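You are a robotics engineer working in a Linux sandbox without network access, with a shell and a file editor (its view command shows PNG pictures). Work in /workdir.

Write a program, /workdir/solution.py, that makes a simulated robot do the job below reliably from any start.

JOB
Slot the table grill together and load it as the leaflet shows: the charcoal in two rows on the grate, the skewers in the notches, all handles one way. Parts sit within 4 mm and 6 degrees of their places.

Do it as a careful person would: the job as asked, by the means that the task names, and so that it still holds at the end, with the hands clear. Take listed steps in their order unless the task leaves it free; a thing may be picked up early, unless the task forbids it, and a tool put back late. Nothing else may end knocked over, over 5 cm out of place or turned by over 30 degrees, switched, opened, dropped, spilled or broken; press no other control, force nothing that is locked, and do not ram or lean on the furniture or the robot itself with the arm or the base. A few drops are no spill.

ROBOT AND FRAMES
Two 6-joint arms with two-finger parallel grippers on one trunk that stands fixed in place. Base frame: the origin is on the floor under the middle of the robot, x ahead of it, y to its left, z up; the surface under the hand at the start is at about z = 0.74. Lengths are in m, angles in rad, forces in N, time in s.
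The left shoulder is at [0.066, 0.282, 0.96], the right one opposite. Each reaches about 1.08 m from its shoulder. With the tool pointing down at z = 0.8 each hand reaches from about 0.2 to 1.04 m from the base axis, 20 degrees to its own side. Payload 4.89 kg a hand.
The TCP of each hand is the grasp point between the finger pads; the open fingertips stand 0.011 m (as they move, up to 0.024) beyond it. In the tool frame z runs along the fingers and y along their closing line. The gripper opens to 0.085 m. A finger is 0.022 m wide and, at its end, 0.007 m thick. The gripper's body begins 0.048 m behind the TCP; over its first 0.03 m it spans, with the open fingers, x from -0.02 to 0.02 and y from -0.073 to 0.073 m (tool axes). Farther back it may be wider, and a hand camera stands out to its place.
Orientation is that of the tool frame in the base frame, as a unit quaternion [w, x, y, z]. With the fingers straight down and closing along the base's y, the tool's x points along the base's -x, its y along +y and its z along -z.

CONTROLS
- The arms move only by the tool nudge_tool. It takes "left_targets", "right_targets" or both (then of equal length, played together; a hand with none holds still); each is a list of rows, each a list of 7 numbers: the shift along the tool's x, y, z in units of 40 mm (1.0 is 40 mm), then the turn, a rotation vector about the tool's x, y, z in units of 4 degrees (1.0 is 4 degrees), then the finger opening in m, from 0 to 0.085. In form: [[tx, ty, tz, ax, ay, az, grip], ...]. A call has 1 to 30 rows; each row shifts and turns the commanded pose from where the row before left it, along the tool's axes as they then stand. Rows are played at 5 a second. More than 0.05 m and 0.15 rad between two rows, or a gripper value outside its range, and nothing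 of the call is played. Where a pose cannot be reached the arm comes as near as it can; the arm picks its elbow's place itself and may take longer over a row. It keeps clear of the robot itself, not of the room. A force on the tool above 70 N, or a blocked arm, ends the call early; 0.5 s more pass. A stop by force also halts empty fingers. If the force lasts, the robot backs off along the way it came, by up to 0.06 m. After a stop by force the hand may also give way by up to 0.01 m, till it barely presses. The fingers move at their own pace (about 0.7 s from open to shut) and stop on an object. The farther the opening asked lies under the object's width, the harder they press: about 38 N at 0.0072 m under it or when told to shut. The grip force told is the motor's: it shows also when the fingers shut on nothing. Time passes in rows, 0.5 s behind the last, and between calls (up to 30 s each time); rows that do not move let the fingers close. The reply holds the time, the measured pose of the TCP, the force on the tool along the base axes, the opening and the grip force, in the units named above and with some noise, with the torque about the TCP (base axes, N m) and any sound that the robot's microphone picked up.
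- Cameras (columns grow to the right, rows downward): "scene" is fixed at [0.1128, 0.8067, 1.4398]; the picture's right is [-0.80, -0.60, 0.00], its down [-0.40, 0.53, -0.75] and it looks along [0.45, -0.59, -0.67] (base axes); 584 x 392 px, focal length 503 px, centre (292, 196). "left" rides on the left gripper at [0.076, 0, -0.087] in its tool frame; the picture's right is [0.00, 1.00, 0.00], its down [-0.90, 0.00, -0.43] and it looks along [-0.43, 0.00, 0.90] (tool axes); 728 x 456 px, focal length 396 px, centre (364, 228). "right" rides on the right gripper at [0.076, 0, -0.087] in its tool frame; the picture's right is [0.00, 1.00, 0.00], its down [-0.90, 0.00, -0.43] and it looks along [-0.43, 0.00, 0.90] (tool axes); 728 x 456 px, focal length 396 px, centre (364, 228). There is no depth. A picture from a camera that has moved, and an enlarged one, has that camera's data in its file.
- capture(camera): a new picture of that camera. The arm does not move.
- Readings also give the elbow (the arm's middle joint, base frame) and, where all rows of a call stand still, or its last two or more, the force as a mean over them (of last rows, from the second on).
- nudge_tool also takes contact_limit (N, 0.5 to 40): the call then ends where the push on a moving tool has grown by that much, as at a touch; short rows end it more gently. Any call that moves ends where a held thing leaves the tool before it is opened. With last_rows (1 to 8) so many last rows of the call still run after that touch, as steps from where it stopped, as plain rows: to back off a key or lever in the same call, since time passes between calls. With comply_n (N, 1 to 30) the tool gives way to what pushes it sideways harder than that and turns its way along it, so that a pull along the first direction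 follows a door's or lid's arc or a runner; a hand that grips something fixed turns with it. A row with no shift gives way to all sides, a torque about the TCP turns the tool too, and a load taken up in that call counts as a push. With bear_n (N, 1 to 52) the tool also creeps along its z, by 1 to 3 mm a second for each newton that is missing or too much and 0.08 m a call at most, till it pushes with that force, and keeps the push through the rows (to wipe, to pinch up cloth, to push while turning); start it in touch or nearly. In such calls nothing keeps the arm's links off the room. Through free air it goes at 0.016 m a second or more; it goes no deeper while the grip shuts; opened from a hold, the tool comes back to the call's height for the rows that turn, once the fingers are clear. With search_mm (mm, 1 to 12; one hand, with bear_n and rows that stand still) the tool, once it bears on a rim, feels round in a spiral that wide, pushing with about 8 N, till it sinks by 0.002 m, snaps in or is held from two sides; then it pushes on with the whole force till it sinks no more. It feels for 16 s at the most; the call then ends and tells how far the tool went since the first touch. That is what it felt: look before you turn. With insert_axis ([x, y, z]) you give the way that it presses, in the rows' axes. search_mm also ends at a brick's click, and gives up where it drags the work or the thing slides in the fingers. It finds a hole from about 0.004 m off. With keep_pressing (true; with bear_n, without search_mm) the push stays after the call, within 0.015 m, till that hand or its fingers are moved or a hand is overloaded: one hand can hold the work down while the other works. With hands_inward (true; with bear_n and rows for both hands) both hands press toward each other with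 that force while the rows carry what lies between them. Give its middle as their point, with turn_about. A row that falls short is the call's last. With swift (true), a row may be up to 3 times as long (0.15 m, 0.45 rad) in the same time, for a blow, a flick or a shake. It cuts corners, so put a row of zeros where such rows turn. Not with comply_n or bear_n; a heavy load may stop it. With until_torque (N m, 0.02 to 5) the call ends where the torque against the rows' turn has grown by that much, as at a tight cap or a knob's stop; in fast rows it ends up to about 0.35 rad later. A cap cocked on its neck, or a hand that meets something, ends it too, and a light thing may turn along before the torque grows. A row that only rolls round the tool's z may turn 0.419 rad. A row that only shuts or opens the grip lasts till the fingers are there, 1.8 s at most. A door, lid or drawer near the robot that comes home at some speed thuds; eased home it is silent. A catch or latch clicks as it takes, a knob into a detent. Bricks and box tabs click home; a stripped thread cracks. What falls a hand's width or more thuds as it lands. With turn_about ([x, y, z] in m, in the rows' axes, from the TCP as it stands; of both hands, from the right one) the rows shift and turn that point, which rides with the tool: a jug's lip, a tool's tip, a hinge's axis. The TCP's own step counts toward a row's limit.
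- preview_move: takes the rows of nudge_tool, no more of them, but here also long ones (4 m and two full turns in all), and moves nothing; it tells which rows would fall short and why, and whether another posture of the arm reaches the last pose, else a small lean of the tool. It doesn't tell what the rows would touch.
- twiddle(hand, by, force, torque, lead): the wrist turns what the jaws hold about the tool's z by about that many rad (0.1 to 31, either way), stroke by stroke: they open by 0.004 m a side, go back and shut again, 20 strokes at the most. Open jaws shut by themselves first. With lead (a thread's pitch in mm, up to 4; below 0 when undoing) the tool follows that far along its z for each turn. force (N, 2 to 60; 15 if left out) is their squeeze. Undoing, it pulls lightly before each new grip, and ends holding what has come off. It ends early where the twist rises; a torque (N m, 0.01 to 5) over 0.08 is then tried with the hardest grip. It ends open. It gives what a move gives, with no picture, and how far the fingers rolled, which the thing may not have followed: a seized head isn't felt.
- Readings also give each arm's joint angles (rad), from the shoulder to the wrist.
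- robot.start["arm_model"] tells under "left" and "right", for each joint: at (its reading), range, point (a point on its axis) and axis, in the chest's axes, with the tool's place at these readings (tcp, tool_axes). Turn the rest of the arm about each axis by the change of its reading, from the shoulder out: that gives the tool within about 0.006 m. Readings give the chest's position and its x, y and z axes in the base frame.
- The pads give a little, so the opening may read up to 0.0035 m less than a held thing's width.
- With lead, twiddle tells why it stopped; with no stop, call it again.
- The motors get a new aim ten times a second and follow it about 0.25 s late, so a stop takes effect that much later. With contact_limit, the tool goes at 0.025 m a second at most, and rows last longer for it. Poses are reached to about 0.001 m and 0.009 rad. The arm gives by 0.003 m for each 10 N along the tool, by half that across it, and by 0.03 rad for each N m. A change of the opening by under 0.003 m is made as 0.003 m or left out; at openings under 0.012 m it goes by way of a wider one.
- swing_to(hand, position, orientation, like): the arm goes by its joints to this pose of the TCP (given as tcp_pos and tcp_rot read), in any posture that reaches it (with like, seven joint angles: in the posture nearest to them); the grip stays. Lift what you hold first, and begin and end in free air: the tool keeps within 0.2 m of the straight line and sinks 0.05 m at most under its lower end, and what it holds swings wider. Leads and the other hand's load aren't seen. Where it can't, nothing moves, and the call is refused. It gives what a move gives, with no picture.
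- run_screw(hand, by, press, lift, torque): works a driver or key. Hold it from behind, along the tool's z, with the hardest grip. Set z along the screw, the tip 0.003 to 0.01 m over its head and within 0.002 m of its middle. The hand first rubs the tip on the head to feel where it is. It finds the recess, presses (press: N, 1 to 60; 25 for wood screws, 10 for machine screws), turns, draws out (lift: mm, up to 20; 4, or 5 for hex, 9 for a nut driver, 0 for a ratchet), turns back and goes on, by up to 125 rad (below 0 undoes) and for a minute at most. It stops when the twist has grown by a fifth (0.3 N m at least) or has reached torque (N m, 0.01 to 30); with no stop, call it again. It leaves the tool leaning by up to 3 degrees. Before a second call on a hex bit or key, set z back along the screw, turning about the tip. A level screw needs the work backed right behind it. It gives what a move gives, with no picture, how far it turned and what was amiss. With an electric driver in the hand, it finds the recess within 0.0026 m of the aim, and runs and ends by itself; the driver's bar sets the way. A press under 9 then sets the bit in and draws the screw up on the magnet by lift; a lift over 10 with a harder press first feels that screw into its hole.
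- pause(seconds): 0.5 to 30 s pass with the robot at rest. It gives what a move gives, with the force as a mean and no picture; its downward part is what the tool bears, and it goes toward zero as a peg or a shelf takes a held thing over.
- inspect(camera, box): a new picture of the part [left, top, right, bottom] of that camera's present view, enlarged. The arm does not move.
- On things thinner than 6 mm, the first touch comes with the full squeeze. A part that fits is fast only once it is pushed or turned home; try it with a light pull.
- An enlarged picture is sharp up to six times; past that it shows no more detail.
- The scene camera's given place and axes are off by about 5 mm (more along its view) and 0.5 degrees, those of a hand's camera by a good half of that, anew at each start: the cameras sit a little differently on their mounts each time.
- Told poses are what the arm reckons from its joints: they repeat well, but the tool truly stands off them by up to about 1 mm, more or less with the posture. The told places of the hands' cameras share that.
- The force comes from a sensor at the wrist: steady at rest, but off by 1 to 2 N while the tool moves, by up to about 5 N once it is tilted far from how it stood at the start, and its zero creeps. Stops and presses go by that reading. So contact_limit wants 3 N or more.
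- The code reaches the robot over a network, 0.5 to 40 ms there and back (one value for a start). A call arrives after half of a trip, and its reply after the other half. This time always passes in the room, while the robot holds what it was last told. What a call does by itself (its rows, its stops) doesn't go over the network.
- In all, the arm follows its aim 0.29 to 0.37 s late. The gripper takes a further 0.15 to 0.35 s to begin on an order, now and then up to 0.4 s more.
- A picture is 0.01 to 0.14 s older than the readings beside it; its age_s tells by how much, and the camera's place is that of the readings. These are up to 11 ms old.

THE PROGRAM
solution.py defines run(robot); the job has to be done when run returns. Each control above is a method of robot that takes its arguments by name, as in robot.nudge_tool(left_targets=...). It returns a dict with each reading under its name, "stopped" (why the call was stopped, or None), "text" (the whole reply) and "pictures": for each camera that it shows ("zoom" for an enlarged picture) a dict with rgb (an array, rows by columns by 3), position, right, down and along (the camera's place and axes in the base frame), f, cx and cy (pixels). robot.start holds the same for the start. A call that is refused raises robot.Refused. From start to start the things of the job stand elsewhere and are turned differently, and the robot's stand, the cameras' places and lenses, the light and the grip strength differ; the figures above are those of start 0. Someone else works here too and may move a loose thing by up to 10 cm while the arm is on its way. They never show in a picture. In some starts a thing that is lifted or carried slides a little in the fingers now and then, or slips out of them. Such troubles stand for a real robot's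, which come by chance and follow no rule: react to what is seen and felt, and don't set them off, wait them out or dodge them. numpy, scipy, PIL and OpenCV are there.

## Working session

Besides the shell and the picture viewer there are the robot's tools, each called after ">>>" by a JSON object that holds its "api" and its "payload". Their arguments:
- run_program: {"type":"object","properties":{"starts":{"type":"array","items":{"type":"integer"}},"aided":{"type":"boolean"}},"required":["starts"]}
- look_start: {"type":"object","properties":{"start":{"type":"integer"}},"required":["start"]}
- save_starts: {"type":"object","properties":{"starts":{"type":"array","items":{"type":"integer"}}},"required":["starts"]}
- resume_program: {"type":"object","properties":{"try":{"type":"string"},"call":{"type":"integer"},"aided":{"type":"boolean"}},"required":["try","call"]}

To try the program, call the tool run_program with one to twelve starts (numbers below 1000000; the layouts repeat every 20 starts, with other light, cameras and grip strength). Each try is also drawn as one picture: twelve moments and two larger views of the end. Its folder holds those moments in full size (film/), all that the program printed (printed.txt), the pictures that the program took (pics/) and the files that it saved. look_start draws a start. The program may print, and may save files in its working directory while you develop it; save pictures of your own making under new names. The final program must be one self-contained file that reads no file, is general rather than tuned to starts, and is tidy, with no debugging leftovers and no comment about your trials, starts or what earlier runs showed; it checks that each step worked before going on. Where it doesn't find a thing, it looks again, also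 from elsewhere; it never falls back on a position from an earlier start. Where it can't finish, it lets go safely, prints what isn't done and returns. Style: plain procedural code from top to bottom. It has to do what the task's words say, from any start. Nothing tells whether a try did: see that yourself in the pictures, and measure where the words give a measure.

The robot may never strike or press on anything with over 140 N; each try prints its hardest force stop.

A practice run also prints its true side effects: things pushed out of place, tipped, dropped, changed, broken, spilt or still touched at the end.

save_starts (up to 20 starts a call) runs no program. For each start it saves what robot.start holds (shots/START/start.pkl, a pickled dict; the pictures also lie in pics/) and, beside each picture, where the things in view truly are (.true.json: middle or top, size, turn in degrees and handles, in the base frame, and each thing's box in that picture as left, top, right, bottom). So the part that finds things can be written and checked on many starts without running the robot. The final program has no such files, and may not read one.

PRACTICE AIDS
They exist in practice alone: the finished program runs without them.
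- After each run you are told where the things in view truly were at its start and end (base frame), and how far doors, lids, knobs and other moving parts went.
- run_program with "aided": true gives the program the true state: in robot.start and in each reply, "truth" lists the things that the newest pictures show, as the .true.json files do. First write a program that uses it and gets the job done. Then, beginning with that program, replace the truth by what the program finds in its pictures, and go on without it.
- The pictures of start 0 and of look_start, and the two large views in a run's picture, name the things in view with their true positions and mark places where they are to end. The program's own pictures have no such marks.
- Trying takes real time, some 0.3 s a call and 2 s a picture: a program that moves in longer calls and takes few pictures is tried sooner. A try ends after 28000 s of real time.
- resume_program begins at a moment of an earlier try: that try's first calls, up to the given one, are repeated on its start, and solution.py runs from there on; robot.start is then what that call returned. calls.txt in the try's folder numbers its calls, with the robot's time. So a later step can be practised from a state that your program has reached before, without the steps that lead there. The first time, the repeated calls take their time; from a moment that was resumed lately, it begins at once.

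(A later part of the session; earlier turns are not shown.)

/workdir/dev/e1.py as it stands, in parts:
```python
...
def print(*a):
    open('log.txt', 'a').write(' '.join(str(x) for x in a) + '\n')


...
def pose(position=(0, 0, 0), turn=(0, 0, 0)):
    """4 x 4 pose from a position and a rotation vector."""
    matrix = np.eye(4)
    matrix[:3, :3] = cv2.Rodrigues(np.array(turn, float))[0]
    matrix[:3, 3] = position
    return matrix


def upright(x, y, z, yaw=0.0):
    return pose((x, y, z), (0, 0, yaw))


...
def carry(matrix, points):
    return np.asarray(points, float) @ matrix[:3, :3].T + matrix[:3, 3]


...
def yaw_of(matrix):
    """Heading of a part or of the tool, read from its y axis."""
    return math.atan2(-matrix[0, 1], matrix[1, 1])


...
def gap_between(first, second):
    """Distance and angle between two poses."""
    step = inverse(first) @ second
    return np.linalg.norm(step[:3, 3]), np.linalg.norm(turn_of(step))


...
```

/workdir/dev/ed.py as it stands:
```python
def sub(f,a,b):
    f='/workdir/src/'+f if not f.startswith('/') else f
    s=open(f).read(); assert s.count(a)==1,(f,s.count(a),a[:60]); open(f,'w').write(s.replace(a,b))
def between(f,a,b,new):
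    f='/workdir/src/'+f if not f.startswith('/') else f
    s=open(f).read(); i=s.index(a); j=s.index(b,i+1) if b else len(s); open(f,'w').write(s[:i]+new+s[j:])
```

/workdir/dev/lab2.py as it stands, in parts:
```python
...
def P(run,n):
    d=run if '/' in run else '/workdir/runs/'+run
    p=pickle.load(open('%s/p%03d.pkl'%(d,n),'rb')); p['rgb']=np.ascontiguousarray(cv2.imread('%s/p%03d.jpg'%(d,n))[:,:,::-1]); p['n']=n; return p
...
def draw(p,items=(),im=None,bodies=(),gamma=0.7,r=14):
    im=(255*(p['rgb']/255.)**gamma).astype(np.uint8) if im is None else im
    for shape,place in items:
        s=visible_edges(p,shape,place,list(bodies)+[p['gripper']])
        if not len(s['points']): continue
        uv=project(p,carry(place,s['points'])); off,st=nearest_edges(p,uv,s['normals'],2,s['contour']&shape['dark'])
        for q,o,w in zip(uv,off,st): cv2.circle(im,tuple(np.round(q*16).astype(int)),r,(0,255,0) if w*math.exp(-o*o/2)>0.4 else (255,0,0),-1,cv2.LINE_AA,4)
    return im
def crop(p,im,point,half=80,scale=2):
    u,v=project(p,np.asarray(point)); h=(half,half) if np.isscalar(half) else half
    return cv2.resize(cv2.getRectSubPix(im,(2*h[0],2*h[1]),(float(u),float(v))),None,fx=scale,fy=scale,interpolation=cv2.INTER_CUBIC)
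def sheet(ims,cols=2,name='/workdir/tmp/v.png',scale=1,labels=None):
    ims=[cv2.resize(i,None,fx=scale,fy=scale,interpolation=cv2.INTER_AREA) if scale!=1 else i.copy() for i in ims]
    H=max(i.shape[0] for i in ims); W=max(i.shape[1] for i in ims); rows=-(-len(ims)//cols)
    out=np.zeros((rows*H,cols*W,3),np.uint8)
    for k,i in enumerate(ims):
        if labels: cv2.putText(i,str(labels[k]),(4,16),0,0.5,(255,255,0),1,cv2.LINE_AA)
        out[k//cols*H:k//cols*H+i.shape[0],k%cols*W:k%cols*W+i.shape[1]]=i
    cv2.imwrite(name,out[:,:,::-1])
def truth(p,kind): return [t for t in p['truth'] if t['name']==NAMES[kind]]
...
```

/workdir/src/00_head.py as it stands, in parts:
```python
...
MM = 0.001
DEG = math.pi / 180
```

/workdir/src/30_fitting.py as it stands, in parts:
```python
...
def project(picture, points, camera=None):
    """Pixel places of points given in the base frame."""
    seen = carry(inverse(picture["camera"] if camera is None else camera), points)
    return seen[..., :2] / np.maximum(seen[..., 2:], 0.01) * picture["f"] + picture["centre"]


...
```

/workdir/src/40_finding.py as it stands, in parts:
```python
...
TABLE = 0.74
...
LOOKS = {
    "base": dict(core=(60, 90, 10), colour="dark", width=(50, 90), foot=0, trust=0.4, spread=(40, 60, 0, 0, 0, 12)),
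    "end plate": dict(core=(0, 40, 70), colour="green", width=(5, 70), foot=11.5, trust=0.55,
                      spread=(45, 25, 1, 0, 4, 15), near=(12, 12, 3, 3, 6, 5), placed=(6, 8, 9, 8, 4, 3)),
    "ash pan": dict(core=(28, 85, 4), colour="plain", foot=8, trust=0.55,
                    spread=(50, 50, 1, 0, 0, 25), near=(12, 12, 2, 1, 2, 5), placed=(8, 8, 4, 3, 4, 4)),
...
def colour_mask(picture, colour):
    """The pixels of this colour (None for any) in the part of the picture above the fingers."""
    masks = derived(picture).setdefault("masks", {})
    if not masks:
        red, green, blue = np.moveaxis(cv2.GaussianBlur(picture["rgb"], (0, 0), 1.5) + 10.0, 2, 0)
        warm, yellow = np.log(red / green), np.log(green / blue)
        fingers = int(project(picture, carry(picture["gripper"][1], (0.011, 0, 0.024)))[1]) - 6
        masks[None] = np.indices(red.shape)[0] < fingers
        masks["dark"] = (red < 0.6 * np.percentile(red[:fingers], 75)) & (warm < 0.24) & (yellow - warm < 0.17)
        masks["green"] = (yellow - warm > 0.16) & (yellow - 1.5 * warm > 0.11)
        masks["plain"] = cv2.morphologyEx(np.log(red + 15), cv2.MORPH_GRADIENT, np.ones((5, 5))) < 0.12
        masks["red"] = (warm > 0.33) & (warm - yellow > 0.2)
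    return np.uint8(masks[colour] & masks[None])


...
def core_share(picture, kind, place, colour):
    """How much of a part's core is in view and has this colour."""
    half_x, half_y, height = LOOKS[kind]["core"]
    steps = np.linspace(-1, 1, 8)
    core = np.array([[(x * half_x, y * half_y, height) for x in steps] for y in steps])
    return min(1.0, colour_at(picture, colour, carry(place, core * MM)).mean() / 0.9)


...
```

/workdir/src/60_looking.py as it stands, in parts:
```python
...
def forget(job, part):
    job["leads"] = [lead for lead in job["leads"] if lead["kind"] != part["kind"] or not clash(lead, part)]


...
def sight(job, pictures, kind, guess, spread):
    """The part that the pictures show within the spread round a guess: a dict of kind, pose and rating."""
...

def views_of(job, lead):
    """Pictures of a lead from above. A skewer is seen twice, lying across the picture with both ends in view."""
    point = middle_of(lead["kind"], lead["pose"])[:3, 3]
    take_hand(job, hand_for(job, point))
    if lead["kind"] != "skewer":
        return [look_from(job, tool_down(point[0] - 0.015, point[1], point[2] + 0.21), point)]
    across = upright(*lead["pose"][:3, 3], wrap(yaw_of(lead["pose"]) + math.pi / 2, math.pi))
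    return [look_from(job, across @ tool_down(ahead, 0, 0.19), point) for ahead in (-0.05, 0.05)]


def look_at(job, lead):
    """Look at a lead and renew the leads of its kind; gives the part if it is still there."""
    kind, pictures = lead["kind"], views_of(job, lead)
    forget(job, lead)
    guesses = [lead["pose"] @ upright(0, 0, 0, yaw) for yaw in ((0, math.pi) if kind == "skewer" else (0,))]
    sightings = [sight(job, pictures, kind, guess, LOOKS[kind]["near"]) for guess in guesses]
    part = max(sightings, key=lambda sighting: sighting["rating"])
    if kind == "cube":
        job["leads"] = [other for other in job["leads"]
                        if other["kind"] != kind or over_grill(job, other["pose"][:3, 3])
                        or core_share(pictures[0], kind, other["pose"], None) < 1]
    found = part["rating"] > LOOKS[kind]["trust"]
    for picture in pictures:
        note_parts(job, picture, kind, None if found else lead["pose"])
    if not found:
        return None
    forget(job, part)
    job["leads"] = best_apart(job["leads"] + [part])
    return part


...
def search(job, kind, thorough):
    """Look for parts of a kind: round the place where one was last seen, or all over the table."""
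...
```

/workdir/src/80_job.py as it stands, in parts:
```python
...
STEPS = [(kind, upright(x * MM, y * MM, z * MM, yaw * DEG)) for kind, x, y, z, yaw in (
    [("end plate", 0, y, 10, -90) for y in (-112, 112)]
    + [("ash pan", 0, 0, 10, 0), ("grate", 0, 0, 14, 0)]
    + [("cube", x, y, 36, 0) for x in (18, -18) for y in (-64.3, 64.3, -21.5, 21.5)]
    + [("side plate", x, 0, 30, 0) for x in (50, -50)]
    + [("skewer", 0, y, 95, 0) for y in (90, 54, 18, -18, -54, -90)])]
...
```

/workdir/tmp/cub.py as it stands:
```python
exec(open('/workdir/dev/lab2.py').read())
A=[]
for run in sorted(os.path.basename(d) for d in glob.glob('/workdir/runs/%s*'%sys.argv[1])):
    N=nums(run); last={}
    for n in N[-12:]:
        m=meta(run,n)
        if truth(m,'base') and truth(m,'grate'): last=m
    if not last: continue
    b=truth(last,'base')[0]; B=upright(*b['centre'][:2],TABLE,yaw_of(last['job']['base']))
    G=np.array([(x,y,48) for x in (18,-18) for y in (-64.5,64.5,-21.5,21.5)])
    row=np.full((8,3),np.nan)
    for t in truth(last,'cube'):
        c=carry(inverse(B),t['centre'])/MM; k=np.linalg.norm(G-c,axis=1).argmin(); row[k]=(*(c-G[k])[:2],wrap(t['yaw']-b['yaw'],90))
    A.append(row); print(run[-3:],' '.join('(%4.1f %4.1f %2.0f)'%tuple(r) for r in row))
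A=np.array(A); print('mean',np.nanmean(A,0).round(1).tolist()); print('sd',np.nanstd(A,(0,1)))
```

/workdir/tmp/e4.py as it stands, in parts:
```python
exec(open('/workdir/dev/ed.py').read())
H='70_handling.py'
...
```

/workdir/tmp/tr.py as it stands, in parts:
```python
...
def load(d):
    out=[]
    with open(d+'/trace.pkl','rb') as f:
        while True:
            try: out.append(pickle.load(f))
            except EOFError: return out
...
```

View /workdir/tmp/v.png

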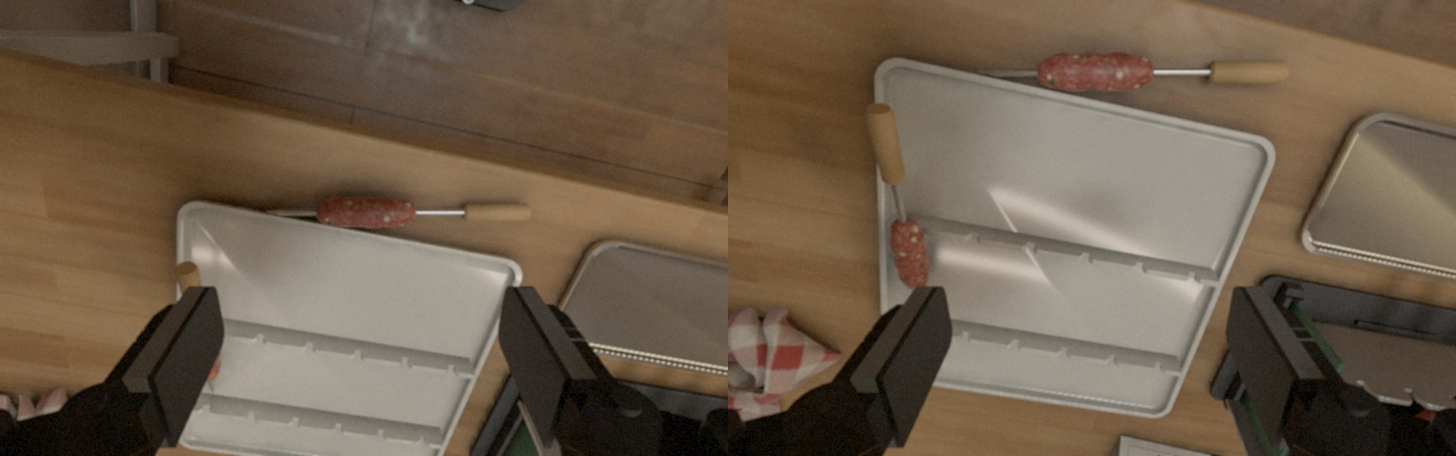

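```bash
cd /workdir && cat > tmp/a6.py <<'E'
exec(open('/workdir/dev/lab2.py').read())
def _p(X): return '[%.0f %.0f %.1f y%.1f t%.1f]' % (*X[:3, 3] / MM, yaw_of(X) / DEG, math.asin(-X[2,0]) / DEG)
out=pickle.load(open('/workdir/tmp/sklooks.pkl','rb'))
sel=[o for o in out if o[3]]+[o for o in out if not o[3]][::16]
def hcol(p,X,x0,x1):
    pts=carry(X,np.array([(x,0,0) for x in np.linspace(x0,x1,12)])*MM)
    c=cv2.remap(cv2.GaussianBlur(p['rgb'],(0,0),1.5),project(p,pts).astype(np.float32)[None],None,cv2.INTER_LINEAR)[0]+10.0
    return np.median(np.log(c[:,0]/c[:,1])),np.median(np.log(c[:,1]/c[:,2]))
for run,n,X,odd in sel[int(sys.argv[1])::2]:
    pics=[P(run,n),P(run,n+1)]; job=pics[1]['job']; lead=dict(kind='skewer',pose=X); forget(job,lead)
    level=upright(*X[:3,3],yaw_of(X)); R=[]
    for yaw in (0,math.pi):
        r=max((sight(job,pics,'skewer',level@upright(0,0,abs(t)*0.2*MM,yaw)@pose(turn=(0,t*DEG,0)),(14,12,9,0,8,7)) for t in (0,16,-16)),key=lambda p:p['rating'])
        r2=sight(job,pics,'skewer',r['pose'],(5,3,5,0,3,2)); R.append((r2['rating'],r['rating'],r2['pose']))
    R.sort(key=lambda r:-r[0])
    print(run[-3:],n,'%.2f (%.2f) vs %.2f'%(R[0][0],R[0][1],R[1][0]),_p(R[0][2]),'handle %.2f %.2f'%hcol(pics[1],R[0][2],-120,-85),'other %.2f %.2f'%hcol(pics[1],R[1][2],-120,-85),flush=True)
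E
export OMP_NUM_THREADS=1 OPENBLAS_NUM_THREADS=1; python tmp/a6.py 0 > tmp/o0.txt & python tmp/a6.py 1 > tmp/o1.txt; wait; sort tmp/o0.txt tmp/o1.txt
```

```text
Traceback (most recent call last):
  File "/workdir/tmp/a6.py", line 13, in <module>
    r=max((sight(job,pics,'skewer',level@upright(0,0,abs(t)*0.2*MM,yaw)@pose(turn=(0,t*DEG,0)),(14,12,9,0,8,7)) for t in (0,16,-16)),key=lambda p:p['rating'])
  File "/workdir/tmp/a6.py", line 13, in <genexpr>
    r=max((sight(job,pics,'skewer',level@upright(0,0,abs(t)*0.2*MM,yaw)@pose(turn=(0,t*DEG,0)),(14,12,9,0,8,7)) for t in (0,16,-16)),key=lambda p:p['rating'])
           ~~~~~^^^^^^^^^^^^^^^^^^^^^^^^^^^^^^^^^^^^^^^^^^^^^^^^^^^^^^^^^^^^^^^^^^^^^^^^^^^^^^^^^^^^^^^^^^^^^^^
  File "/workdir/src/60_looking.py", line 156, in sight
    bodies = bodies_besides(job, dict(kind=kind, pose=guess))
  File "/workdir/src/60_looking.py", line 60, in bodies_besides
    return grill_bodies(job) + [(SHAPES[kind], lead["pose"]) for kind in COUNTS for lead in likely_leads(job, kind)
           ~~~~~~~~~~~~^^^^^
  File "/workdir/src/60_looking.py", line 48, in grill_bodies
    parts = [("base", np.eye(4)), *job["placed"].values()]
                                   ^^^^^^^^^^^^^^^^^^^^
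AttributeError: 'list' object has no attribute 'values'
Traceback (most recent call last):
  File "/workdir/tmp/a6.py", line 13, in <module>
    r=max((sight(job,pics,'skewer',level@upright(0,0,abs(t)*0.2*MM,yaw)@pose(turn=(0,t*DEG,0)),(14,12,9,0,8,7)) for t in (0,16,-16)),key=lambda p:p['rating'])
  File "/workdir/tmp/a6.py", line 13, in <genexpr>
    r=max((sight(job,pics,'skewer',level@upright(0,0,abs(t)*0.2*MM,yaw)@pose(turn=(0,t*DEG,0)),(14,12,9,0,8,7)) for t in (0,16,-16)),key=lambda p:p['rating'])
           ~~~~~^^^^^^^^^^^^^^^^^^^^^^^^^^^^^^^^^^^^^^^^^^^^^^^^^^^^^^^^^^^^^^^^^^^^^^^^^^^^^^^^^^^^^^^^^^^^^^^
  File "/workdir/src/60_looking.py", line 156, in sight
    bodies = bodies_besides(job, dict(kind=kind, pose=guess))
  File "/workdir/src/60_looking.py", line 60, in bodies_besides
    return grill_bodies(job) + [(SHAPES[kind], lead["pose"]) for kind in COUNTS for lead in likely_leads(job, kind)
           ~~~~~~~~~~~~^^^^^
  File "/workdir/src/60_looking.py", line 48, in grill_bodies
    parts = [("base", np.eye(4)), *job["placed"].values()]
                                   ^^^^^^^^^^^^^^^^^^^^
AttributeError: 'list' object has no attribute 'values'
```

```bash
cd /workdir && sed -i "s/job=pics\[1\]\['job'\]; lead=/job=pics[1]['job']; job['placed']=dict(enumerate(job['placed'])) if isinstance(job['placed'],list) else job['placed']; lead=/" tmp/a6.py; export OMP_NUM_THREADS=1 OPENBLAS_NUM_THREADS=1; python tmp/a6.py 0 > tmp/o0.txt & python tmp/a6.py 1 > tmp/o1.txt; wait; sort tmp/o0.txt tmp/o1.txt
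```

```text
160 119 0.81 (0.81) vs 0.56 [609 -152 759.9 y-2.8 t-0.3] handle 0.32 0.40 other 0.11 0.09
163 125 0.81 (0.80) vs 0.58 [591 -347 760.3 y-0.1 t-0.0] handle 0.25 0.31 other 0.03 0.02
166 132 0.70 (0.66) vs 0.48 [568 -543 752.3 y116.1 t-0.4] handle 0.32 0.39 other 0.05 0.04
168 125 0.66 (0.66) vs 0.49 [419 -272 752.1 y91.0 t0.2] handle 0.35 0.45 other 0.28 0.30
168 132 0.60 (0.60) vs 0.46 [626 -501 751.7 y48.6 t-1.7] handle 0.30 0.39 other 0.24 0.25
169 132 0.71 (0.71) vs 0.52 [675 -289 755.3 y90.0 t-0.2] handle 0.29 0.37 other 0.16 0.14
171 101 0.76 (0.75) vs 0.61 [741 -214 763.1 y0.3 t-1.1] handle 0.30 0.38 other 0.11 0.11
173 132 0.76 (0.75) vs 0.55 [444 -234 753.1 y-107.1 t2.2] handle 0.30 0.41 other 0.36 0.42
174 132 0.70 (0.71) vs 0.57 [587 -578 750.3 y-24.5 t-0.2] handle 0.29 0.35 other 0.42 0.41
175 132 0.76 (0.76) vs 0.57 [410 -208 749.0 y88.6 t1.3] handle 0.31 0.34 other 0.32 0.31
175 135 0.77 (0.76) vs 0.56 [409 -209 753.2 y89.3 t-2.1] handle 0.31 0.34 other 0.32 0.30
175 97 0.84 (0.84) vs 0.57 [590 -165 759.7 y-0.1 t-0.5] handle 0.29 0.34 other 0.11 0.06
177 137 0.70 (0.68) vs 0.50 [637 -432 753.9 y145.8 t-2.4] handle 0.31 0.43 other 0.04 0.06
178 135 0.73 (0.74) vs 0.53 [638 -490 751.3 y100.1 t-0.3] handle 0.37 0.46 other 0.11 0.10
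200 104 0.84 (0.83) vs 0.60 [608 -152 760.5 y-2.8 t0.0] handle 0.23 0.30 other 0.04 0.04
202 134 0.80 (0.80) vs 0.61 [459 -181 751.8 y-77.7 t-1.1] handle 0.34 0.37 other 0.19 0.15
204 135 0.65 (0.64) vs 0.47 [504 -531 752.6 y119.5 t-2.6] handle 0.39 0.46 other 0.10 0.08
205 107 0.81 (0.81) vs 0.57 [746 -204 758.9 y-2.7 t0.2] handle 0.30 0.36 other 0.08 0.05
205 146 0.74 (0.74) vs 0.55 [735 -400 753.5 y58.3 t-2.2] handle 0.31 0.38 other 0.07 0.05
208 120 0.83 (0.82) vs 0.60 [640 -253 761.2 y0.3 t-0.4] handle 0.29 0.39 other 0.06 0.08
208 127 0.75 (0.76) vs 0.57 [626 -501 753.3 y49.4 t-2.6] handle 0.30 0.39 other 0.23 0.22
208 134 0.76 (0.77) vs 0.58 [420 -271 751.8 y91.4 t0.1] handle 0.34 0.46 other 0.26 0.28
210 132 0.75 (0.76) vs 0.57 [649 -507 752.0 y-23.8 t3.4] handle 0.24 0.32 other 0.31 0.19
212 132 0.71 (0.71) vs 0.53 [524 -537 751.5 y124.7 t-0.5] handle 0.31 0.48 other 0.02 0.10
213 132 0.77 (0.76) vs 0.54 [444 -234 751.8 y-107.5 t2.5] handle 0.19 0.29 other 0.25 0.28
216 118 0.73 (0.73) vs 0.56 [570 -217 759.0 y-0.0 t1.1] handle 0.27 0.35 other 0.06 0.05
216 153 0.70 (0.70) vs 0.45 [539 -507 751.7 y-20.6 t2.7] handle 0.26 0.33 other 0.35 0.37
218 132 0.69 (0.70) vs 0.52 [638 -491 751.6 y100.4 t-1.0] handle 0.32 0.44 other 0.07 0.09
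219 154 0.78 (0.78) vs 0.50 [741 -388 751.1 y-20.9 t3.6] handle 0.28 0.35 other 0.39 0.39
221 109 0.85 (0.85) vs 0.59 [588 -259 760.3 y-0.8 t-1.2] handle 0.29 0.39 other 0.13 0.21
226 124 0.79 (0.79) vs 0.60 [591 -345 762.9 y0.2 t-0.2] handle 0.29 0.41 other 0.07 0.11
226 151 0.74 (0.73) vs 0.50 [568 -540 751.8 y116.3 t-0.6] handle 0.33 0.47 other 0.06 0.12
231 156 0.82 (0.82) vs 0.60 [740 -259 758.1 y0.2 t0.7] handle 0.27 0.34 other 0.08 0.08
234 147 0.71 (0.71) vs 0.58 [587 -577 752.0 y-24.7 t-1.1] handle 0.23 0.27 other 0.34 0.24
235 197 0.72 (0.72) vs 0.57 [409 -208 748.8 y88.7 t0.3] handle 0.36 0.40 other 0.33 0.27
237 144 0.69 (0.69) vs 0.49 [637 -431 750.4 y145.2 t-1.0] handle 0.37 0.44 other 0.10 0.08
240 112 0.85 (0.86) vs 0.61 [610 -107 758.4 y-2.4 t0.3] handle 0.31 0.35 other 0.12 0.09
245 133 0.62 (0.62) vs 0.55 [733 -403 752.3 y58.7 t-4.1] handle 0.27 0.34 other 0.03 0.02
262 198 0.74 (0.74) vs 0.55 [645 -246 760.2 y0.4 t-1.1] handle 0.28 0.40 other 0.05 0.11
262 210 0.62 (0.61) vs 0.55 [460 -180 752.3 y-77.4 t-0.9] handle 0.25 0.37 other 0.09 0.15
267 129 0.85 (0.85) vs 0.60 [689 -259 759.6 y-0.6 t-1.1] handle 0.28 0.36 other 0.09 0.11
270 164 0.81 (0.80) vs 0.61 [649 -507 752.7 y-23.2 t3.4] handle 0.26 0.37 other 0.39 0.24
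273 162 0.78 (0.78) vs 0.55 [445 -234 751.5 y-107.3 t1.8] handle 0.23 0.33 other 0.29 0.31
278 156 0.84 (0.84) vs 0.58 [656 -298 758.1 y-3.1 t0.9] handle 0.27 0.31 other 0.10 0.09
278 170 0.67 (0.68) vs 0.52 [640 -492 750.6 y100.4 t-1.6] handle 0.31 0.39 other 0.07 0.05
```

```bash
cd /workdir && python - <<'E'
exec(open('dev/ed.py').read())
sub('40_finding.py','''        masks["red"] = (warm > 0.33) & (warm - yellow > 0.2)
''','''        masks["red"] = (warm > 0.33) & (warm - yellow > 0.2)
        masks["wood"] = yellow > 0.2
''')
sub('60_looking.py','''def views_of(job, lead):''','''def sight_skewer(job, pictures, guess):
    """The skewer near a guess. It may point either way, slope, and lie on something; its handle is wooden."""
    def merit(part):
        return part["rating"] + 0.1 * core_share(pictures[-1], "skewer", part["pose"] @ pose((-0.102, 0, 0)), "wood")

    x, y, z = guess[:3, 3]
    guesses = [upright(x, y, max(z, TABLE + 0.022), yaw_of(guess) + flip) @ pose(turn=(0, slope * DEG, 0))
               for flip in (0, math.pi) for slope in (0, 16, -16)]
    rough = max((sight(job, pictures, "skewer", place, (15, 12, 14, 0, 9, 7)) for place in guesses), key=merit)
    return sight(job, pictures, "skewer", rough["pose"], (5, 3, 5, 0, 3, 2))


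def views_of(job, lead):''')
sub('60_looking.py','''    guesses = [lead["pose"] @ upright(0, 0, 0, yaw) for yaw in ((0, math.pi) if kind == "skewer" else (0,))]
    sightings = [sight(job, pictures, kind, guess, LOOKS[kind]["near"]) for guess in guesses]
    part = max(sightings, key=lambda sighting: sighting["rating"])
''','''    if kind == "skewer":
        part = sight_skewer(job, pictures, lead["pose"])
    else:
        part = sight(job, pictures, kind, lead["pose"], LOOKS[kind]["near"])
''')
E
cat > tmp/a6.py <<'E'
exec(open('/workdir/dev/lab2.py').read())
def _p(X): return '[%.0f %.0f %.1f y%.1f t%.1f]' % (*X[:3, 3] / MM, yaw_of(X) / DEG, math.asin(-X[2,0]) / DEG)
out=pickle.load(open('/workdir/tmp/sklooks.pkl','rb'))
for run,n,X,odd in out[int(sys.argv[1])::2]:
    pics=[P(run,n),P(run,n+1)]; job=pics[1]['job']; job['placed']=dict(enumerate(job['placed'])) if isinstance(job['placed'],list) else job['placed']; lead=dict(kind='skewer',pose=X); forget(job,lead)
    old=max((sight(job,pics,'skewer',X@upright(0,0,0,y),LOOKS['skewer']['near']) for y in (0,math.pi)),key=lambda p:p['rating'])
    t=time.time(); new=sight_skewer(job,pics,X); d,a=gap_between(old['pose'],new['pose'])
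    print(run[-3:],n,'%.2f %.2f %.1f %.1f'%(old['rating'],new['rating'],d/MM,a/DEG),_p(old['pose']),_p(new['pose']),'%.1f'%(time.time()-t),flush=True)
E
export OMP_NUM_THREADS=1 OPENBLAS_NUM_THREADS=1; python tmp/a6.py 0 > tmp/o0.txt & python tmp/a6.py 1 > tmp/o1.txt; wait; cat tmp/o0.txt tmp/o1.txt | wc -l; sort tmp/o0.txt tmp/o1.txt | awk '$5>4 || $6>3 || $4<$3-0.03'; cat tmp/o0.txt tmp/o1.txt | awk '{a+=$3;b+=$4;t+=$NF}END{print a/NR,b/NR,t/NR}'
```

```text
256
174 97 0.79 0.79 4.2 2.4 [590 -216 757.6 y-0.0 t1.2] [590 -216 761.7 y0.4 t-1.2] 1.0
175 132 0.73 0.76 8.2 4.5 [408 -209 756.9 y89.4 t-4.0] [410 -208 748.8 y88.7 t0.5] 1.1
205 137 0.16 0.17 16.0 174.8 [742 -201 758.4 y-0.4 t-5.3] [730 -208 765.5 y174.4 t9.8] 1.5
205 139 0.59 0.78 17.5 7.0 [699 -204 760.5 y-2.4 t-2.8] [699 -202 777.9 y-1.8 t-9.8] 1.1
231 162 0.00 0.00 7.7 176.8 [746 -262 760.4 y-2.2 t-5.1] [748 -264 753.1 y174.6 t-9.5] 0.9
237 144 0.69 0.67 4.9 3.4 [637 -431 750.7 y145.2 t-1.2] [637 -433 755.3 y145.9 t-4.5] 1.4
240 149 0.70 0.70 4.9 3.4 [597 74 836.9 y3.1 t-2.0] [599 72 832.3 y2.1 t1.3] 0.9
262 208 0.06 0.46 21.3 179.0 [644 -301 763.1 y179.9 t-5.3] [627 -290 765.9 y0.9 t19.5] 1.0
262 217 0.51 0.69 10.4 14.5 [612 -290 759.5 y2.0 t4.6] [617 -290 768.8 y1.0 t19.1] 1.4
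262 220 0.49 0.69 8.5 18.6 [612 -291 762.6 y2.3 t0.7] [617 -290 769.2 y1.0 t19.3] 1.4
262 223 0.45 0.69 11.6 14.9 [616 -295 759.3 y7.7 t5.9] [617 -290 769.4 y1.0 t19.2] 1.3
262 226 0.49 0.71 11.7 15.0 [616 -295 758.7 y7.2 t5.6] [617 -290 769.1 y1.6 t19.2] 1.3
262 229 0.47 0.69 12.3 16.2 [613 -295 759.6 y7.7 t4.5] [617 -290 769.3 y0.9 t19.3] 1.1
262 232 0.51 0.70 11.1 15.3 [613 -291 759.2 y2.2 t4.2] [617 -290 769.2 y1.0 t19.5] 1.3
262 235 0.52 0.69 11.0 16.7 [612 -290 759.2 y2.4 t2.9] [617 -290 768.9 y1.0 t19.5] 1.3
262 238 0.49 0.68 12.0 15.8 [612 -291 758.1 y1.9 t3.5] [617 -290 768.9 y0.9 t19.2] 1.5
262 241 0.49 0.72 13.1 15.6 [613 -296 757.4 y7.4 t4.5] [617 -290 768.6 y1.6 t18.8] 2.2
262 244 0.49 0.69 9.4 13.1 [619 -294 760.5 y6.7 t7.2] [620 -290 768.5 y1.4 t18.9] 1.2
0.766563 0.778711 1.39688
```

```bash
cd /workdir && sed -n '/INJECT midway/,$p' runs/020_start229/log.txt | cut -c1-175 | grep -v "    hold" | head -70
```

```text
 385 p063 INJECT midway cube [478 -76 923.9 y18.1 t0.1]
 385 p063       TEXT ['heard: thud']
 392 p063   LOST cube [628 4 807.8 y-1.6 t0.4] from [376 -129 740.1 y18.1 t0.1] w 0.0
 396 p065 NOT SEATED cube nothing there
 401 p066   look right cube 0.96 [424 -48 742.3 y-91.6 t0.0] err [ 0.1 -0.1 -1.2] ty0.4 tt0
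 413 p067   pick ok right cost 0.1 [424 -48 779.3 y-1.6 t0.0] hold [-0 0 37.0 y-0.0 t0.0] open 40 w 24.8 err [-0.4  0.4  1. ] ty0.4 tt0
 418 p068       stop: row 5 (right hand): the force on the tool changed [628.6   3.9 813.3] [-0.6 -0.4  0.4] lim 4
 420 p068     release at [18 22 36.4 y0.1 t0.0] [-0.6 -0.4  0.4]
 427 p070 seated cube 0.93 [-0.4  0.2 -0. ] [0.  0.  0.9] err [-0.7 -0.   0.5] ty1.1 tt0
 433 p071   look right cube 0.95 [474 -48 742.6 y-85.9 t0.0] err [ 0.   0.3 -0.9] ty0.1 tt0
 446 p072   pick ok right cost 7.6 [474 -48 783.6 y4.1 t0.0] hold [-0 0 41.0 y-0.0 t0.0] open 40 w 24.8 err [-0.3  0.3  0.2] ty0.2 tt0
 452 p073     release at [-18 -64 36.9 y0.1 t6.0] [-1.1 -1.   1.9]
 459 p075 seated cube 0.84 [ 0.1  2.  -0. ] [0.  0.  0.6] err [ 0.1 -0.2  0.5] ty0.8 tt0
 465 p076   look right cube 0.96 [451 -84 742.5 y-86.2 t0.0] err [-0.   0.1 -1. ] ty-0.2 tt90
 478 p077   pick ok right cost 7.6 [451 -84 783.5 y3.8 t0.0] hold [-0 0 41.0 y-0.0 t0.0] open 40 w 24.8 err [-0.3 -0.5 -0.1] ty-0.2 tt90
 484 p078     release at [-18 64 36.5 y0.1 t5.5] [-0.4 -0.5  1.4]
 491 p080 seated cube 0.82 [ 0.5 -1.2 -0. ] [ 0.   0.  -0.3] err [-0.3  0.4  0.5] ty-0.2 tt90
 494 p081   look right cube 0.88 [372 -35 742.3 y20.1 t0.0] err [-0.9 -0.1  2.8] ty0.1 tt0
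 507 p082   pick ok right cost 0.4 [372 -35 779.3 y20.1 t0.0] hold [-0 0 37.0 y-0.0 t0.0] open 40 w 24.8 err [-1.1  0.4  3. ] ty0.4 tt0
 514 p083     release at [-18 -22 35.6 y-0.1 t0.3] [-0.6 -0.9 -0.9]
 521 p085 seated cube 0.85 [-0.4  0.5 -0. ] [ 0.   0.  -0.2] err [-0.3  0.1  0.5] ty0.1 tt0
 524 p086   look right cube 0.93 [735 1 740.9 y-52.6 t0.0] err [-1.  -0.3  1.4] ty-0.6 tt0
 537 p087   pick ok right cost 0.7 [735 1 777.9 y37.4 t0.0] hold [-0 0 37.0 y-0.0 t0.0] open 40 w 24.8 err [-0.5 -0.4 -0. ] ty-0.4 tt0
 539 p087 INJECT cruise cube [592 4 922.9 y-1.5 t0.3]
 539 p087       TEXT ['heard: thud']
 545 p087   LOST cube [593 4 808.1 y-1.9 t0.3] from [736 1 739.5 y37.6 t0.4] w 0.0
 549 p089 NOT SEATED cube 0.81 [  2.8 -19.8  -0.5] [0.  0.  0.4] err [-0.3 -0.   0. ] ty-0.4 tt0
 549 p089 AUDIT 10 cube 0.78 [ 0.4 -4.3 -0.1] [0.  0.  5.1] err [-0.6  0.6  0.4] ty4.3 tt0
 555 p090   look right cube 0.81 [595 -15 776.0 y0.9 t0.0] err [-0.4  0.1  0.5] ty1.9 tt0
 559 p091       stop: row 10 (right hand): the force on the tool change [590.1 -15.2 822.9] [ 0.5 -1.3  1.1] lim 5
 564 p091   pick FAILED right cost 8.9 [591 -15 817.0 y0.9 t0.0] hold [-4 0 41.0 y-0.0 t0.0] open 40 w 40.3 
 569 p092   look right cube 0.82 [595 -15 776.3 y-0.0 t0.0] err [-0.2 -0.4  0.8] ty1.0 tt0
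 574 p093       stop: row 9 (right hand): the force on the tool changed [588.  -14.8 825.7] [-0.2 -1.   1.6] lim 5
 578 p093   pick FAILED right cost 11.1 [590 -15 814.0 y-0.0 t12.0] hold [-5 0 37.7 y-0.0 t12.0] open 31 w 31.3 
 583 p094   look right cube 0.77 [595 -15 776.7 y0.2 t0.0] err [-0.  -0.2  1.2] ty1.2 tt0
 588 p095       stop: row 9 (right hand): the force on the tool changed [579.4 -14.7 825.3] [ 0.  -0.3  1.4] lim 5
 592 p095   pick FAILED right cost 11.7 [585 -15 814.0 y0.2 t24.0] hold [-10 0 37.3 y-0.0 t24.0] open 31 w 30.7 
 598 p096   look right cube 0.81 [595 -15 776.9 y-0.6 t0.0] err [-0.3 -0.2  1.4] ty0.4 tt0
 606 p097       stop: row 10 (right hand): the force on the tool change [595.3 -14.8 823.9] [-0.2 -0.4  0.4] lim 5
 610 p097   pick FAILED right cost 13.5 [595 -15 817.9 y89.4 t0.0] hold [-0 0 41.0 y-0.0 t0.0] open 31 w 31.6 
 618 p098   look right cube 0.78 [595 -15 777.4 y0.5 t0.0] err [-0.4  0.1  1.9] ty1.5 tt0
 626 p099       stop: row 10 (right hand): the force on the tool change [595.6 -14.8 824. ] [-0.3 -0.7  0.8] lim 5
 630 p099   pick FAILED right cost 12.2 [595 -15 818.4 y-89.5 t0.0] hold [-0 0 41.0 y-0.0 t0.0] open 31 w 30.7 
 637 p100   look right cube 0.78 [595 -15 777.8 y0.7 t0.0] err [-0.2 -0.   2.3] ty1.7 tt0
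 642 p101       stop: row 10 (right hand): the force on the tool change [580.8 -15.  825.4] [1.5 0.2 1.1] lim 5
 647 p101   pick FAILED right cost 13.0 [585 -15 819.2 y0.7 t24.0] hold [-10 0 41.3 y-0.0 t24.0] open 31 w 31.6 
 652 p102   look right cube 0.78 [594 -15 778.0 y1.4 t0.0] err [-1.  -0.1  2.5] ty2.4 tt0
 659 p103       stop: row 11 (right hand): the force on the tool change [595.3 -20.7 825.2] [ 0.3 -0.6 -0.2] lim 5
 664 p103   pick FAILED right cost 12.2 [594 -20 819.6 y-88.6 t12.0] hold [5 0 41.7 y-0.0 t12.0] open 31 w 30.7 
 671 p104   look right cube 0.81 [595 -15 778.6 y1.7 t0.0] err [-0.3  0.1  3.1] ty2.7 tt0
 679 p105       stop: row 10 (right hand): the force on the tool change [594.7 -16.  823.6] [-0.2 -0.6  1.1] lim 5
 683 p105   pick FAILED right cost 11.8 [595 -15 819.6 y91.7 t0.0] hold [-0 0 41.0 y-0.0 t0.0] open 31 w 31.3 
 690 p106   look right cube 0.80 [595 -15 779.1 y1.6 t0.0] err [-0.4  0.1  3.6] ty2.6 tt0
 698 p107       stop: row 10 (right hand): the force on the tool change [595.6 -15.2 823.7] [-0.2 -0.6  0.7] lim 5
 703 p107   pick FAILED right cost 11.5 [595 -15 820.1 y91.6 t0.0] hold [-0 0 41.0 y-0.0 t0.0] open 31 w 30.7 
 707 p107 END cpu 110 mem 221
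```

```bash
cd /workdir && python tmp/cub.py 020; for s in 267 278; do echo == $s; sed -n '/INJECT midway/,/side plate/p' runs/020_start$s/log.txt | cut -c1-175 | grep -E "INJECT|SEATED|seated|AUDIT|SEARCH|FAILED|stop"; done
```

```text
229 ( 0.0  0.0  0) ( 1.0  0.1  1) ( 1.7  0.1 -6) ( 0.3  0.1  0) (-0.0  0.9  0) ( 1.0 -2.0  0) ( 2.8 -5.0  1) ( 2.9 -20.0  1)
231 (-1.0  0.2 -1) (-1.0  0.2  1) (-0.3 -0.8  0) (-0.7  0.2  0) (-1.0  0.8  0) ( 1.0 -2.2  0) (-0.3 -0.2  0) ( 1.3 -0.2  0)
235 ( 1.0 -0.7  2) ( 1.1 -1.6  0) ( 0.1 -1.7  0) ( 0.1 -1.6  0) (-1.0 -0.4  1) ( 0.1 -1.3  0) ( 1.0 -0.3  0) ( 0.0 -0.3  0)
262 (-0.1  0.5  0) (-0.9 -0.5  0) (-0.0 -0.5  0) ( 0.0  0.5  0) (-0.1 -0.5 -1) ( 1.1 -1.5  0) (-0.0 -0.5  0) ( 1.0 -0.5  0)
267 (-1.5  1.1  0) ( 0.8 -0.5  0) ( 0.2 -1.3 -1) ( 0.5 -0.9  0) ( 0.4 -0.4 -1) (-0.3 -2.4  0) (-1.3 -0.2  0) (-0.0  0.3 -5)
270 (-0.7  1.3  0) ( 0.7 -0.7  0) (-1.2 -0.7  0) ( 0.2 -0.7  0) (-0.7  1.7  1) ( 0.7 -2.3  0) (-0.2 -0.3  0) (-0.8 -1.3  0)
273 (-0.9 -0.0 -1) ( 1.1 -0.0  0) (-0.6  0.3 -1) (-0.3  0.5  0) ( 0.7  1.3  0) ( 1.0 -1.0  0) ( 1.2  0.6  0) ( 0.6 -0.3  0)
278 ( 0.5 -0.3 -1) ( 1.5 -1.3 -1) ( 0.2 -0.4 -1) (-1.2 -0.4  0) ( 0.5 -0.6 -2) ( 0.5 -3.6 -1) ( 0.2 -1.6 -1) (-0.2 -0.6  0)
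mean [[-0.3, 0.3, -0.1], [0.5, -0.5, 0.1], [-0.0, -0.6, -1.1], [-0.1, -0.3, 0.0], [-0.1, 0.3, -0.2], [0.6, -2.0, -0.1], [0.4, -1.0, 0.0], [0.6, -2.9, -0.5]]
sd [0.9 2.7 1.1]
== 267
 381 p063 INJECT midway cube [584 -12 922.7 y-18.6 t0.2]
 392 p065 NOT SEATED cube nothing there
 413 p068       stop: row 6 (left hand): the force on the tool changed  [743.2  -2.5 813. ] [-0.9  0.   0.5] lim 4
 422 p070 seated cube 0.94 [ 0.2 -0.9 -0. ] [ 0.   0.  -0.2] err [0.4 0.4 0.5] ty0.3 tt0
 458 p075 seated cube 0.83 [ 0.7  2.3 -0. ] [0.  0.  0.6] err [0.6 0.9 0.5] ty0.1 tt0
 491 p080 seated cube 0.84 [-0.6 -1.5 -0. ] [ 0.  0. -0.] err [0.6 1.1 0.5] ty0.4 tt0
 510 p082   pick FAILED right cost 0.5 [487 -259 778.5 y18.7 t0.0] hold [-0 0 37.0 y-0.0 t0.0] open 40 w 40.0 
 529 p085 INJECT cruise cube [702 -39 923.0 y-7.3 t0.1]
 539 p087 NOT SEATED cube 0.88 [-10.9  18.2  -0.2] [  0.    0.  -10.9] err [0.3 0.1 0.3] ty0.5 tt0
 567 p092 seated cube 0.85 [-1.1  0.5 -0. ] [ 0.   0.  -0.1] err [0.6 0.2 0.5] ty0.3 tt0
 586 p095       stop: row 6 (right hand): the force on the tool changed [706.8   3.  818. ] [-0.2 -0.2  0.7] lim 4
 595 p097 seated cube 0.88 [ 0.   0.6 -0. ] [ 0.   0.  -0.3] err [0.3 0.  0.5] ty6.2 tt90
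== 278
 370 p063 INJECT midway cube [551 26 921.7 y-1.6 t0.3]
 381 p065 NOT SEATED cube nothing there
 390 p067       stop: row 8 (left hand): the force on the tool changed  [521.7   2.1 791.3] [0.3 0.5 1. ] lim 5
 393 p067   pick FAILED left cost 0.2 [522 2 779.6 y10.4 t0.0] hold [-0 0 37.0 y-0.0 t0.0] open 40 w 40.4 
 423 p072 seated cube 0.93 [-1.6  0.4 -0. ] [0. 0. 0.] err [-0.1  0.4  0.5] ty-0.4 tt0
 460 p077 seated cube 0.82 [ 0.1  1.8 -0. ] [0.  0.  0.8] err [0.3 0.  0.5] ty0.1 tt0
 485 p080       stop: row 6 (right hand): the force on the tool changed [632.7  97.9 817.4] [0.7 0.4 1.1] lim 4
 493 p082 seated cube 0.86 [ 0.1 -2.  -0. ] [ 0.   0.  -1.1] err [ 0.6 -0.2  0.5] ty-0.8 tt0
 501 p085   SEARCH cube 0 [('[522 2 741.8 y-79.6 t0.0]', 0.92)]
 508 p087       stop: row 9 (right hand): the force on the tool changed [520.8   1.7 791. ] [-0.4 -0.4  0.8] lim 5
 512 p087   pick FAILED right cost 0.2 [522 2 779.2 y10.5 t0.0] hold [-0 0 37.0 y-0.0 t0.0] open 40 w 40.4 
 521 p089       stop: row 8 (right hand): the force on the tool changed [520.8   1.3 795.9] [0.2 0.1 0.8] lim 5
 525 p089   pick FAILED right cost 1.4 [521 2 779.6 y-79.1 t0.0] hold [-0 0 37.0 y-0.0 t0.0] open 31 w 31.6 
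 536 p091       stop: row 7 (right hand): the force on the tool changed [520.3   0.8 795.2] [-0.9 -0.3  1.1] lim 5
 540 p091   pick FAILED right cost 1.8 [520 1 779.9 y102.7 t0.0] hold [-0 0 37.0 y-0.0 t0.0] open 31 w 31.6 
 570 p096 seated cube 0.87 [-0.2  0.  -0. ] [ 0.   0.  -0.2] err [0.3 0.  0.5] ty0.1 tt0
 578 p099   SEARCH cube 0 []
 615 p115   SEARCH cube 1 [('[548 27 747.6 y17.9 t16.8]', 0.88)]
 646 p117 INJECT cruise cube [631 60 921.5 y-0.3 t0.3]
 656 p119 NOT SEATED cube 0.84 [-0.5 -2.1 -0. ] [ 0.   0.  -3.7] err [0.1 0.2 0.5] ty1.9 tt0
 676 p122       stop: row 6 (left hand): the force on the tool changed  [631.5  60.  819.1] [-0.6  0.3  0.4] lim 4
 684 p124 seated cube 0.85 [-0.1 -0.2 -0. ] [0.  0.  0.2] err [0.4 0.1 0.5] ty-0.2 tt0
```

```bash
cd /workdir && cat > tmp/st2.py <<'E'
import re,glob,sys,numpy as np
np.set_printoptions(precision=1,suppress=True,linewidth=200)
for b in ('017','018','019','020'):
    D={}
    for f in sorted(glob.glob('/workdir/runs/%s*/log.txt'%b)):
        rel=None
        for l in open(f):
            m=re.search(r'release at \[(\S+) (\S+) (\S+) y\S+ t(\S+)\]',l)
            if m: rel=[float(x) for x in m.groups()]
            if 'LOST' in l: rel=None
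            m=re.search(r'(seated|NOT SEATED) cube ([\d.]+) \[(.*?)\] \[(.*?)\](?: err \[(.*?)\])?',l)
            if m and rel and abs(rel[1])>55 and rel[0]<0:
                d=np.array(m[3].split(),float); e=np.array(m[5].split(),float) if m[5] else np.zeros(3)
                D.setdefault(np.sign(rel[1]),[]).append((d[1]*np.sign(rel[1]),(d[1]-e[1])*np.sign(rel[1]),rel[3],float(m[4].split()[2])))
    for k,v in D.items():
        v=np.array(v); print(b,k,len(v),'measured out',v[:,0],'true mean %.1f sd %.1f'%(v[:,1].mean(),v[:,1].std()),'tilt %.1f'%v[:,2].mean(),'yaw sd %.1f'%v[:,3].std())
E
python tmp/st2.py
cat > tmp/a3.py <<'E'
exec(open('/workdir/dev/lab2.py').read())
run='020_start267'; ims=[]
for n in (96,97):
    p=P(run,n); X=p['job']['base']@STEPS[11][1]
    ims.append(crop(p,draw(p,gamma=0.5),carry(X,(0,0,0.024)),70,4))
    print([(t['centre'],t['yaw'],t['tilt']) for t in truth(p,'cube') if np.linalg.norm(np.array(t['centre'])[:2]-X[:2,3])<0.01])
sheet(ims,2)
E
python tmp/a3.py
```

```text
017 -1.0 12 measured out [ 0.1 -0.1 -0.6 -1.4  0.1 -0.4 -0.5 -0.4  0.8  0.1  0.1 -0.2] true mean 0.0 sd 0.6 tilt 0.3 yaw sd 0.5
017 1.0 12 measured out [-0.6 -0.5 -1.5 -0.  -0.7 -0.7 -0.7 -0.  -0.8 -0.5  0.1  0.1] true mean -0.5 sd 0.7 tilt 0.2 yaw sd 0.8
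018 -1.0 12 measured out [-0.2  0.6 -0.   0.8 -0.9 -0.3 -1.1 -0.  -0.1 -0.1 -0.8 -1. ] true mean -0.1 sd 0.7 tilt 0.2 yaw sd 0.7
018 1.0 12 measured out [-0.1 -0.1 -0.9 -0.5 -0.3  0.3  0.7 -0.9 -0.4 -0.2 -0.5  0.4] true mean -0.1 sd 0.6 tilt 0.2 yaw sd 0.6
019 -1.0 10 measured out [-1.8 -1.5 -1.7 -0.8 -1.4 -1.5 -2.1 -1.5 -1.8 -0.9] true mean -1.5 sd 0.7 tilt 5.0 yaw sd 0.7
019 1.0 9 measured out [-0.9 -0.7 -1.4 -0.8 -1.9 -0.8 -1.2 -0.9 -1.4] true mean -1.1 sd 0.5 tilt 5.2 yaw sd 0.5
020 -1.0 8 measured out [-2.  -1.1 -0.5 -1.3 -2.3 -1.2 -0.6 -1.8] true mean -1.1 sd 0.7 tilt 4.9 yaw sd 0.7
020 1.0 10 measured out [-1.2 -1.9 -0.8 -1.6 -0.4 -2.  -1.5 -2.7 -1.4 -2. ] true mean -1.8 sd 0.7 tilt 5.6 yaw sd 1.2
[([0.707, 0.003, 0.788], 166.0, 90)]
[([0.707, 0.003, 0.788], 166.0, 90)]
```

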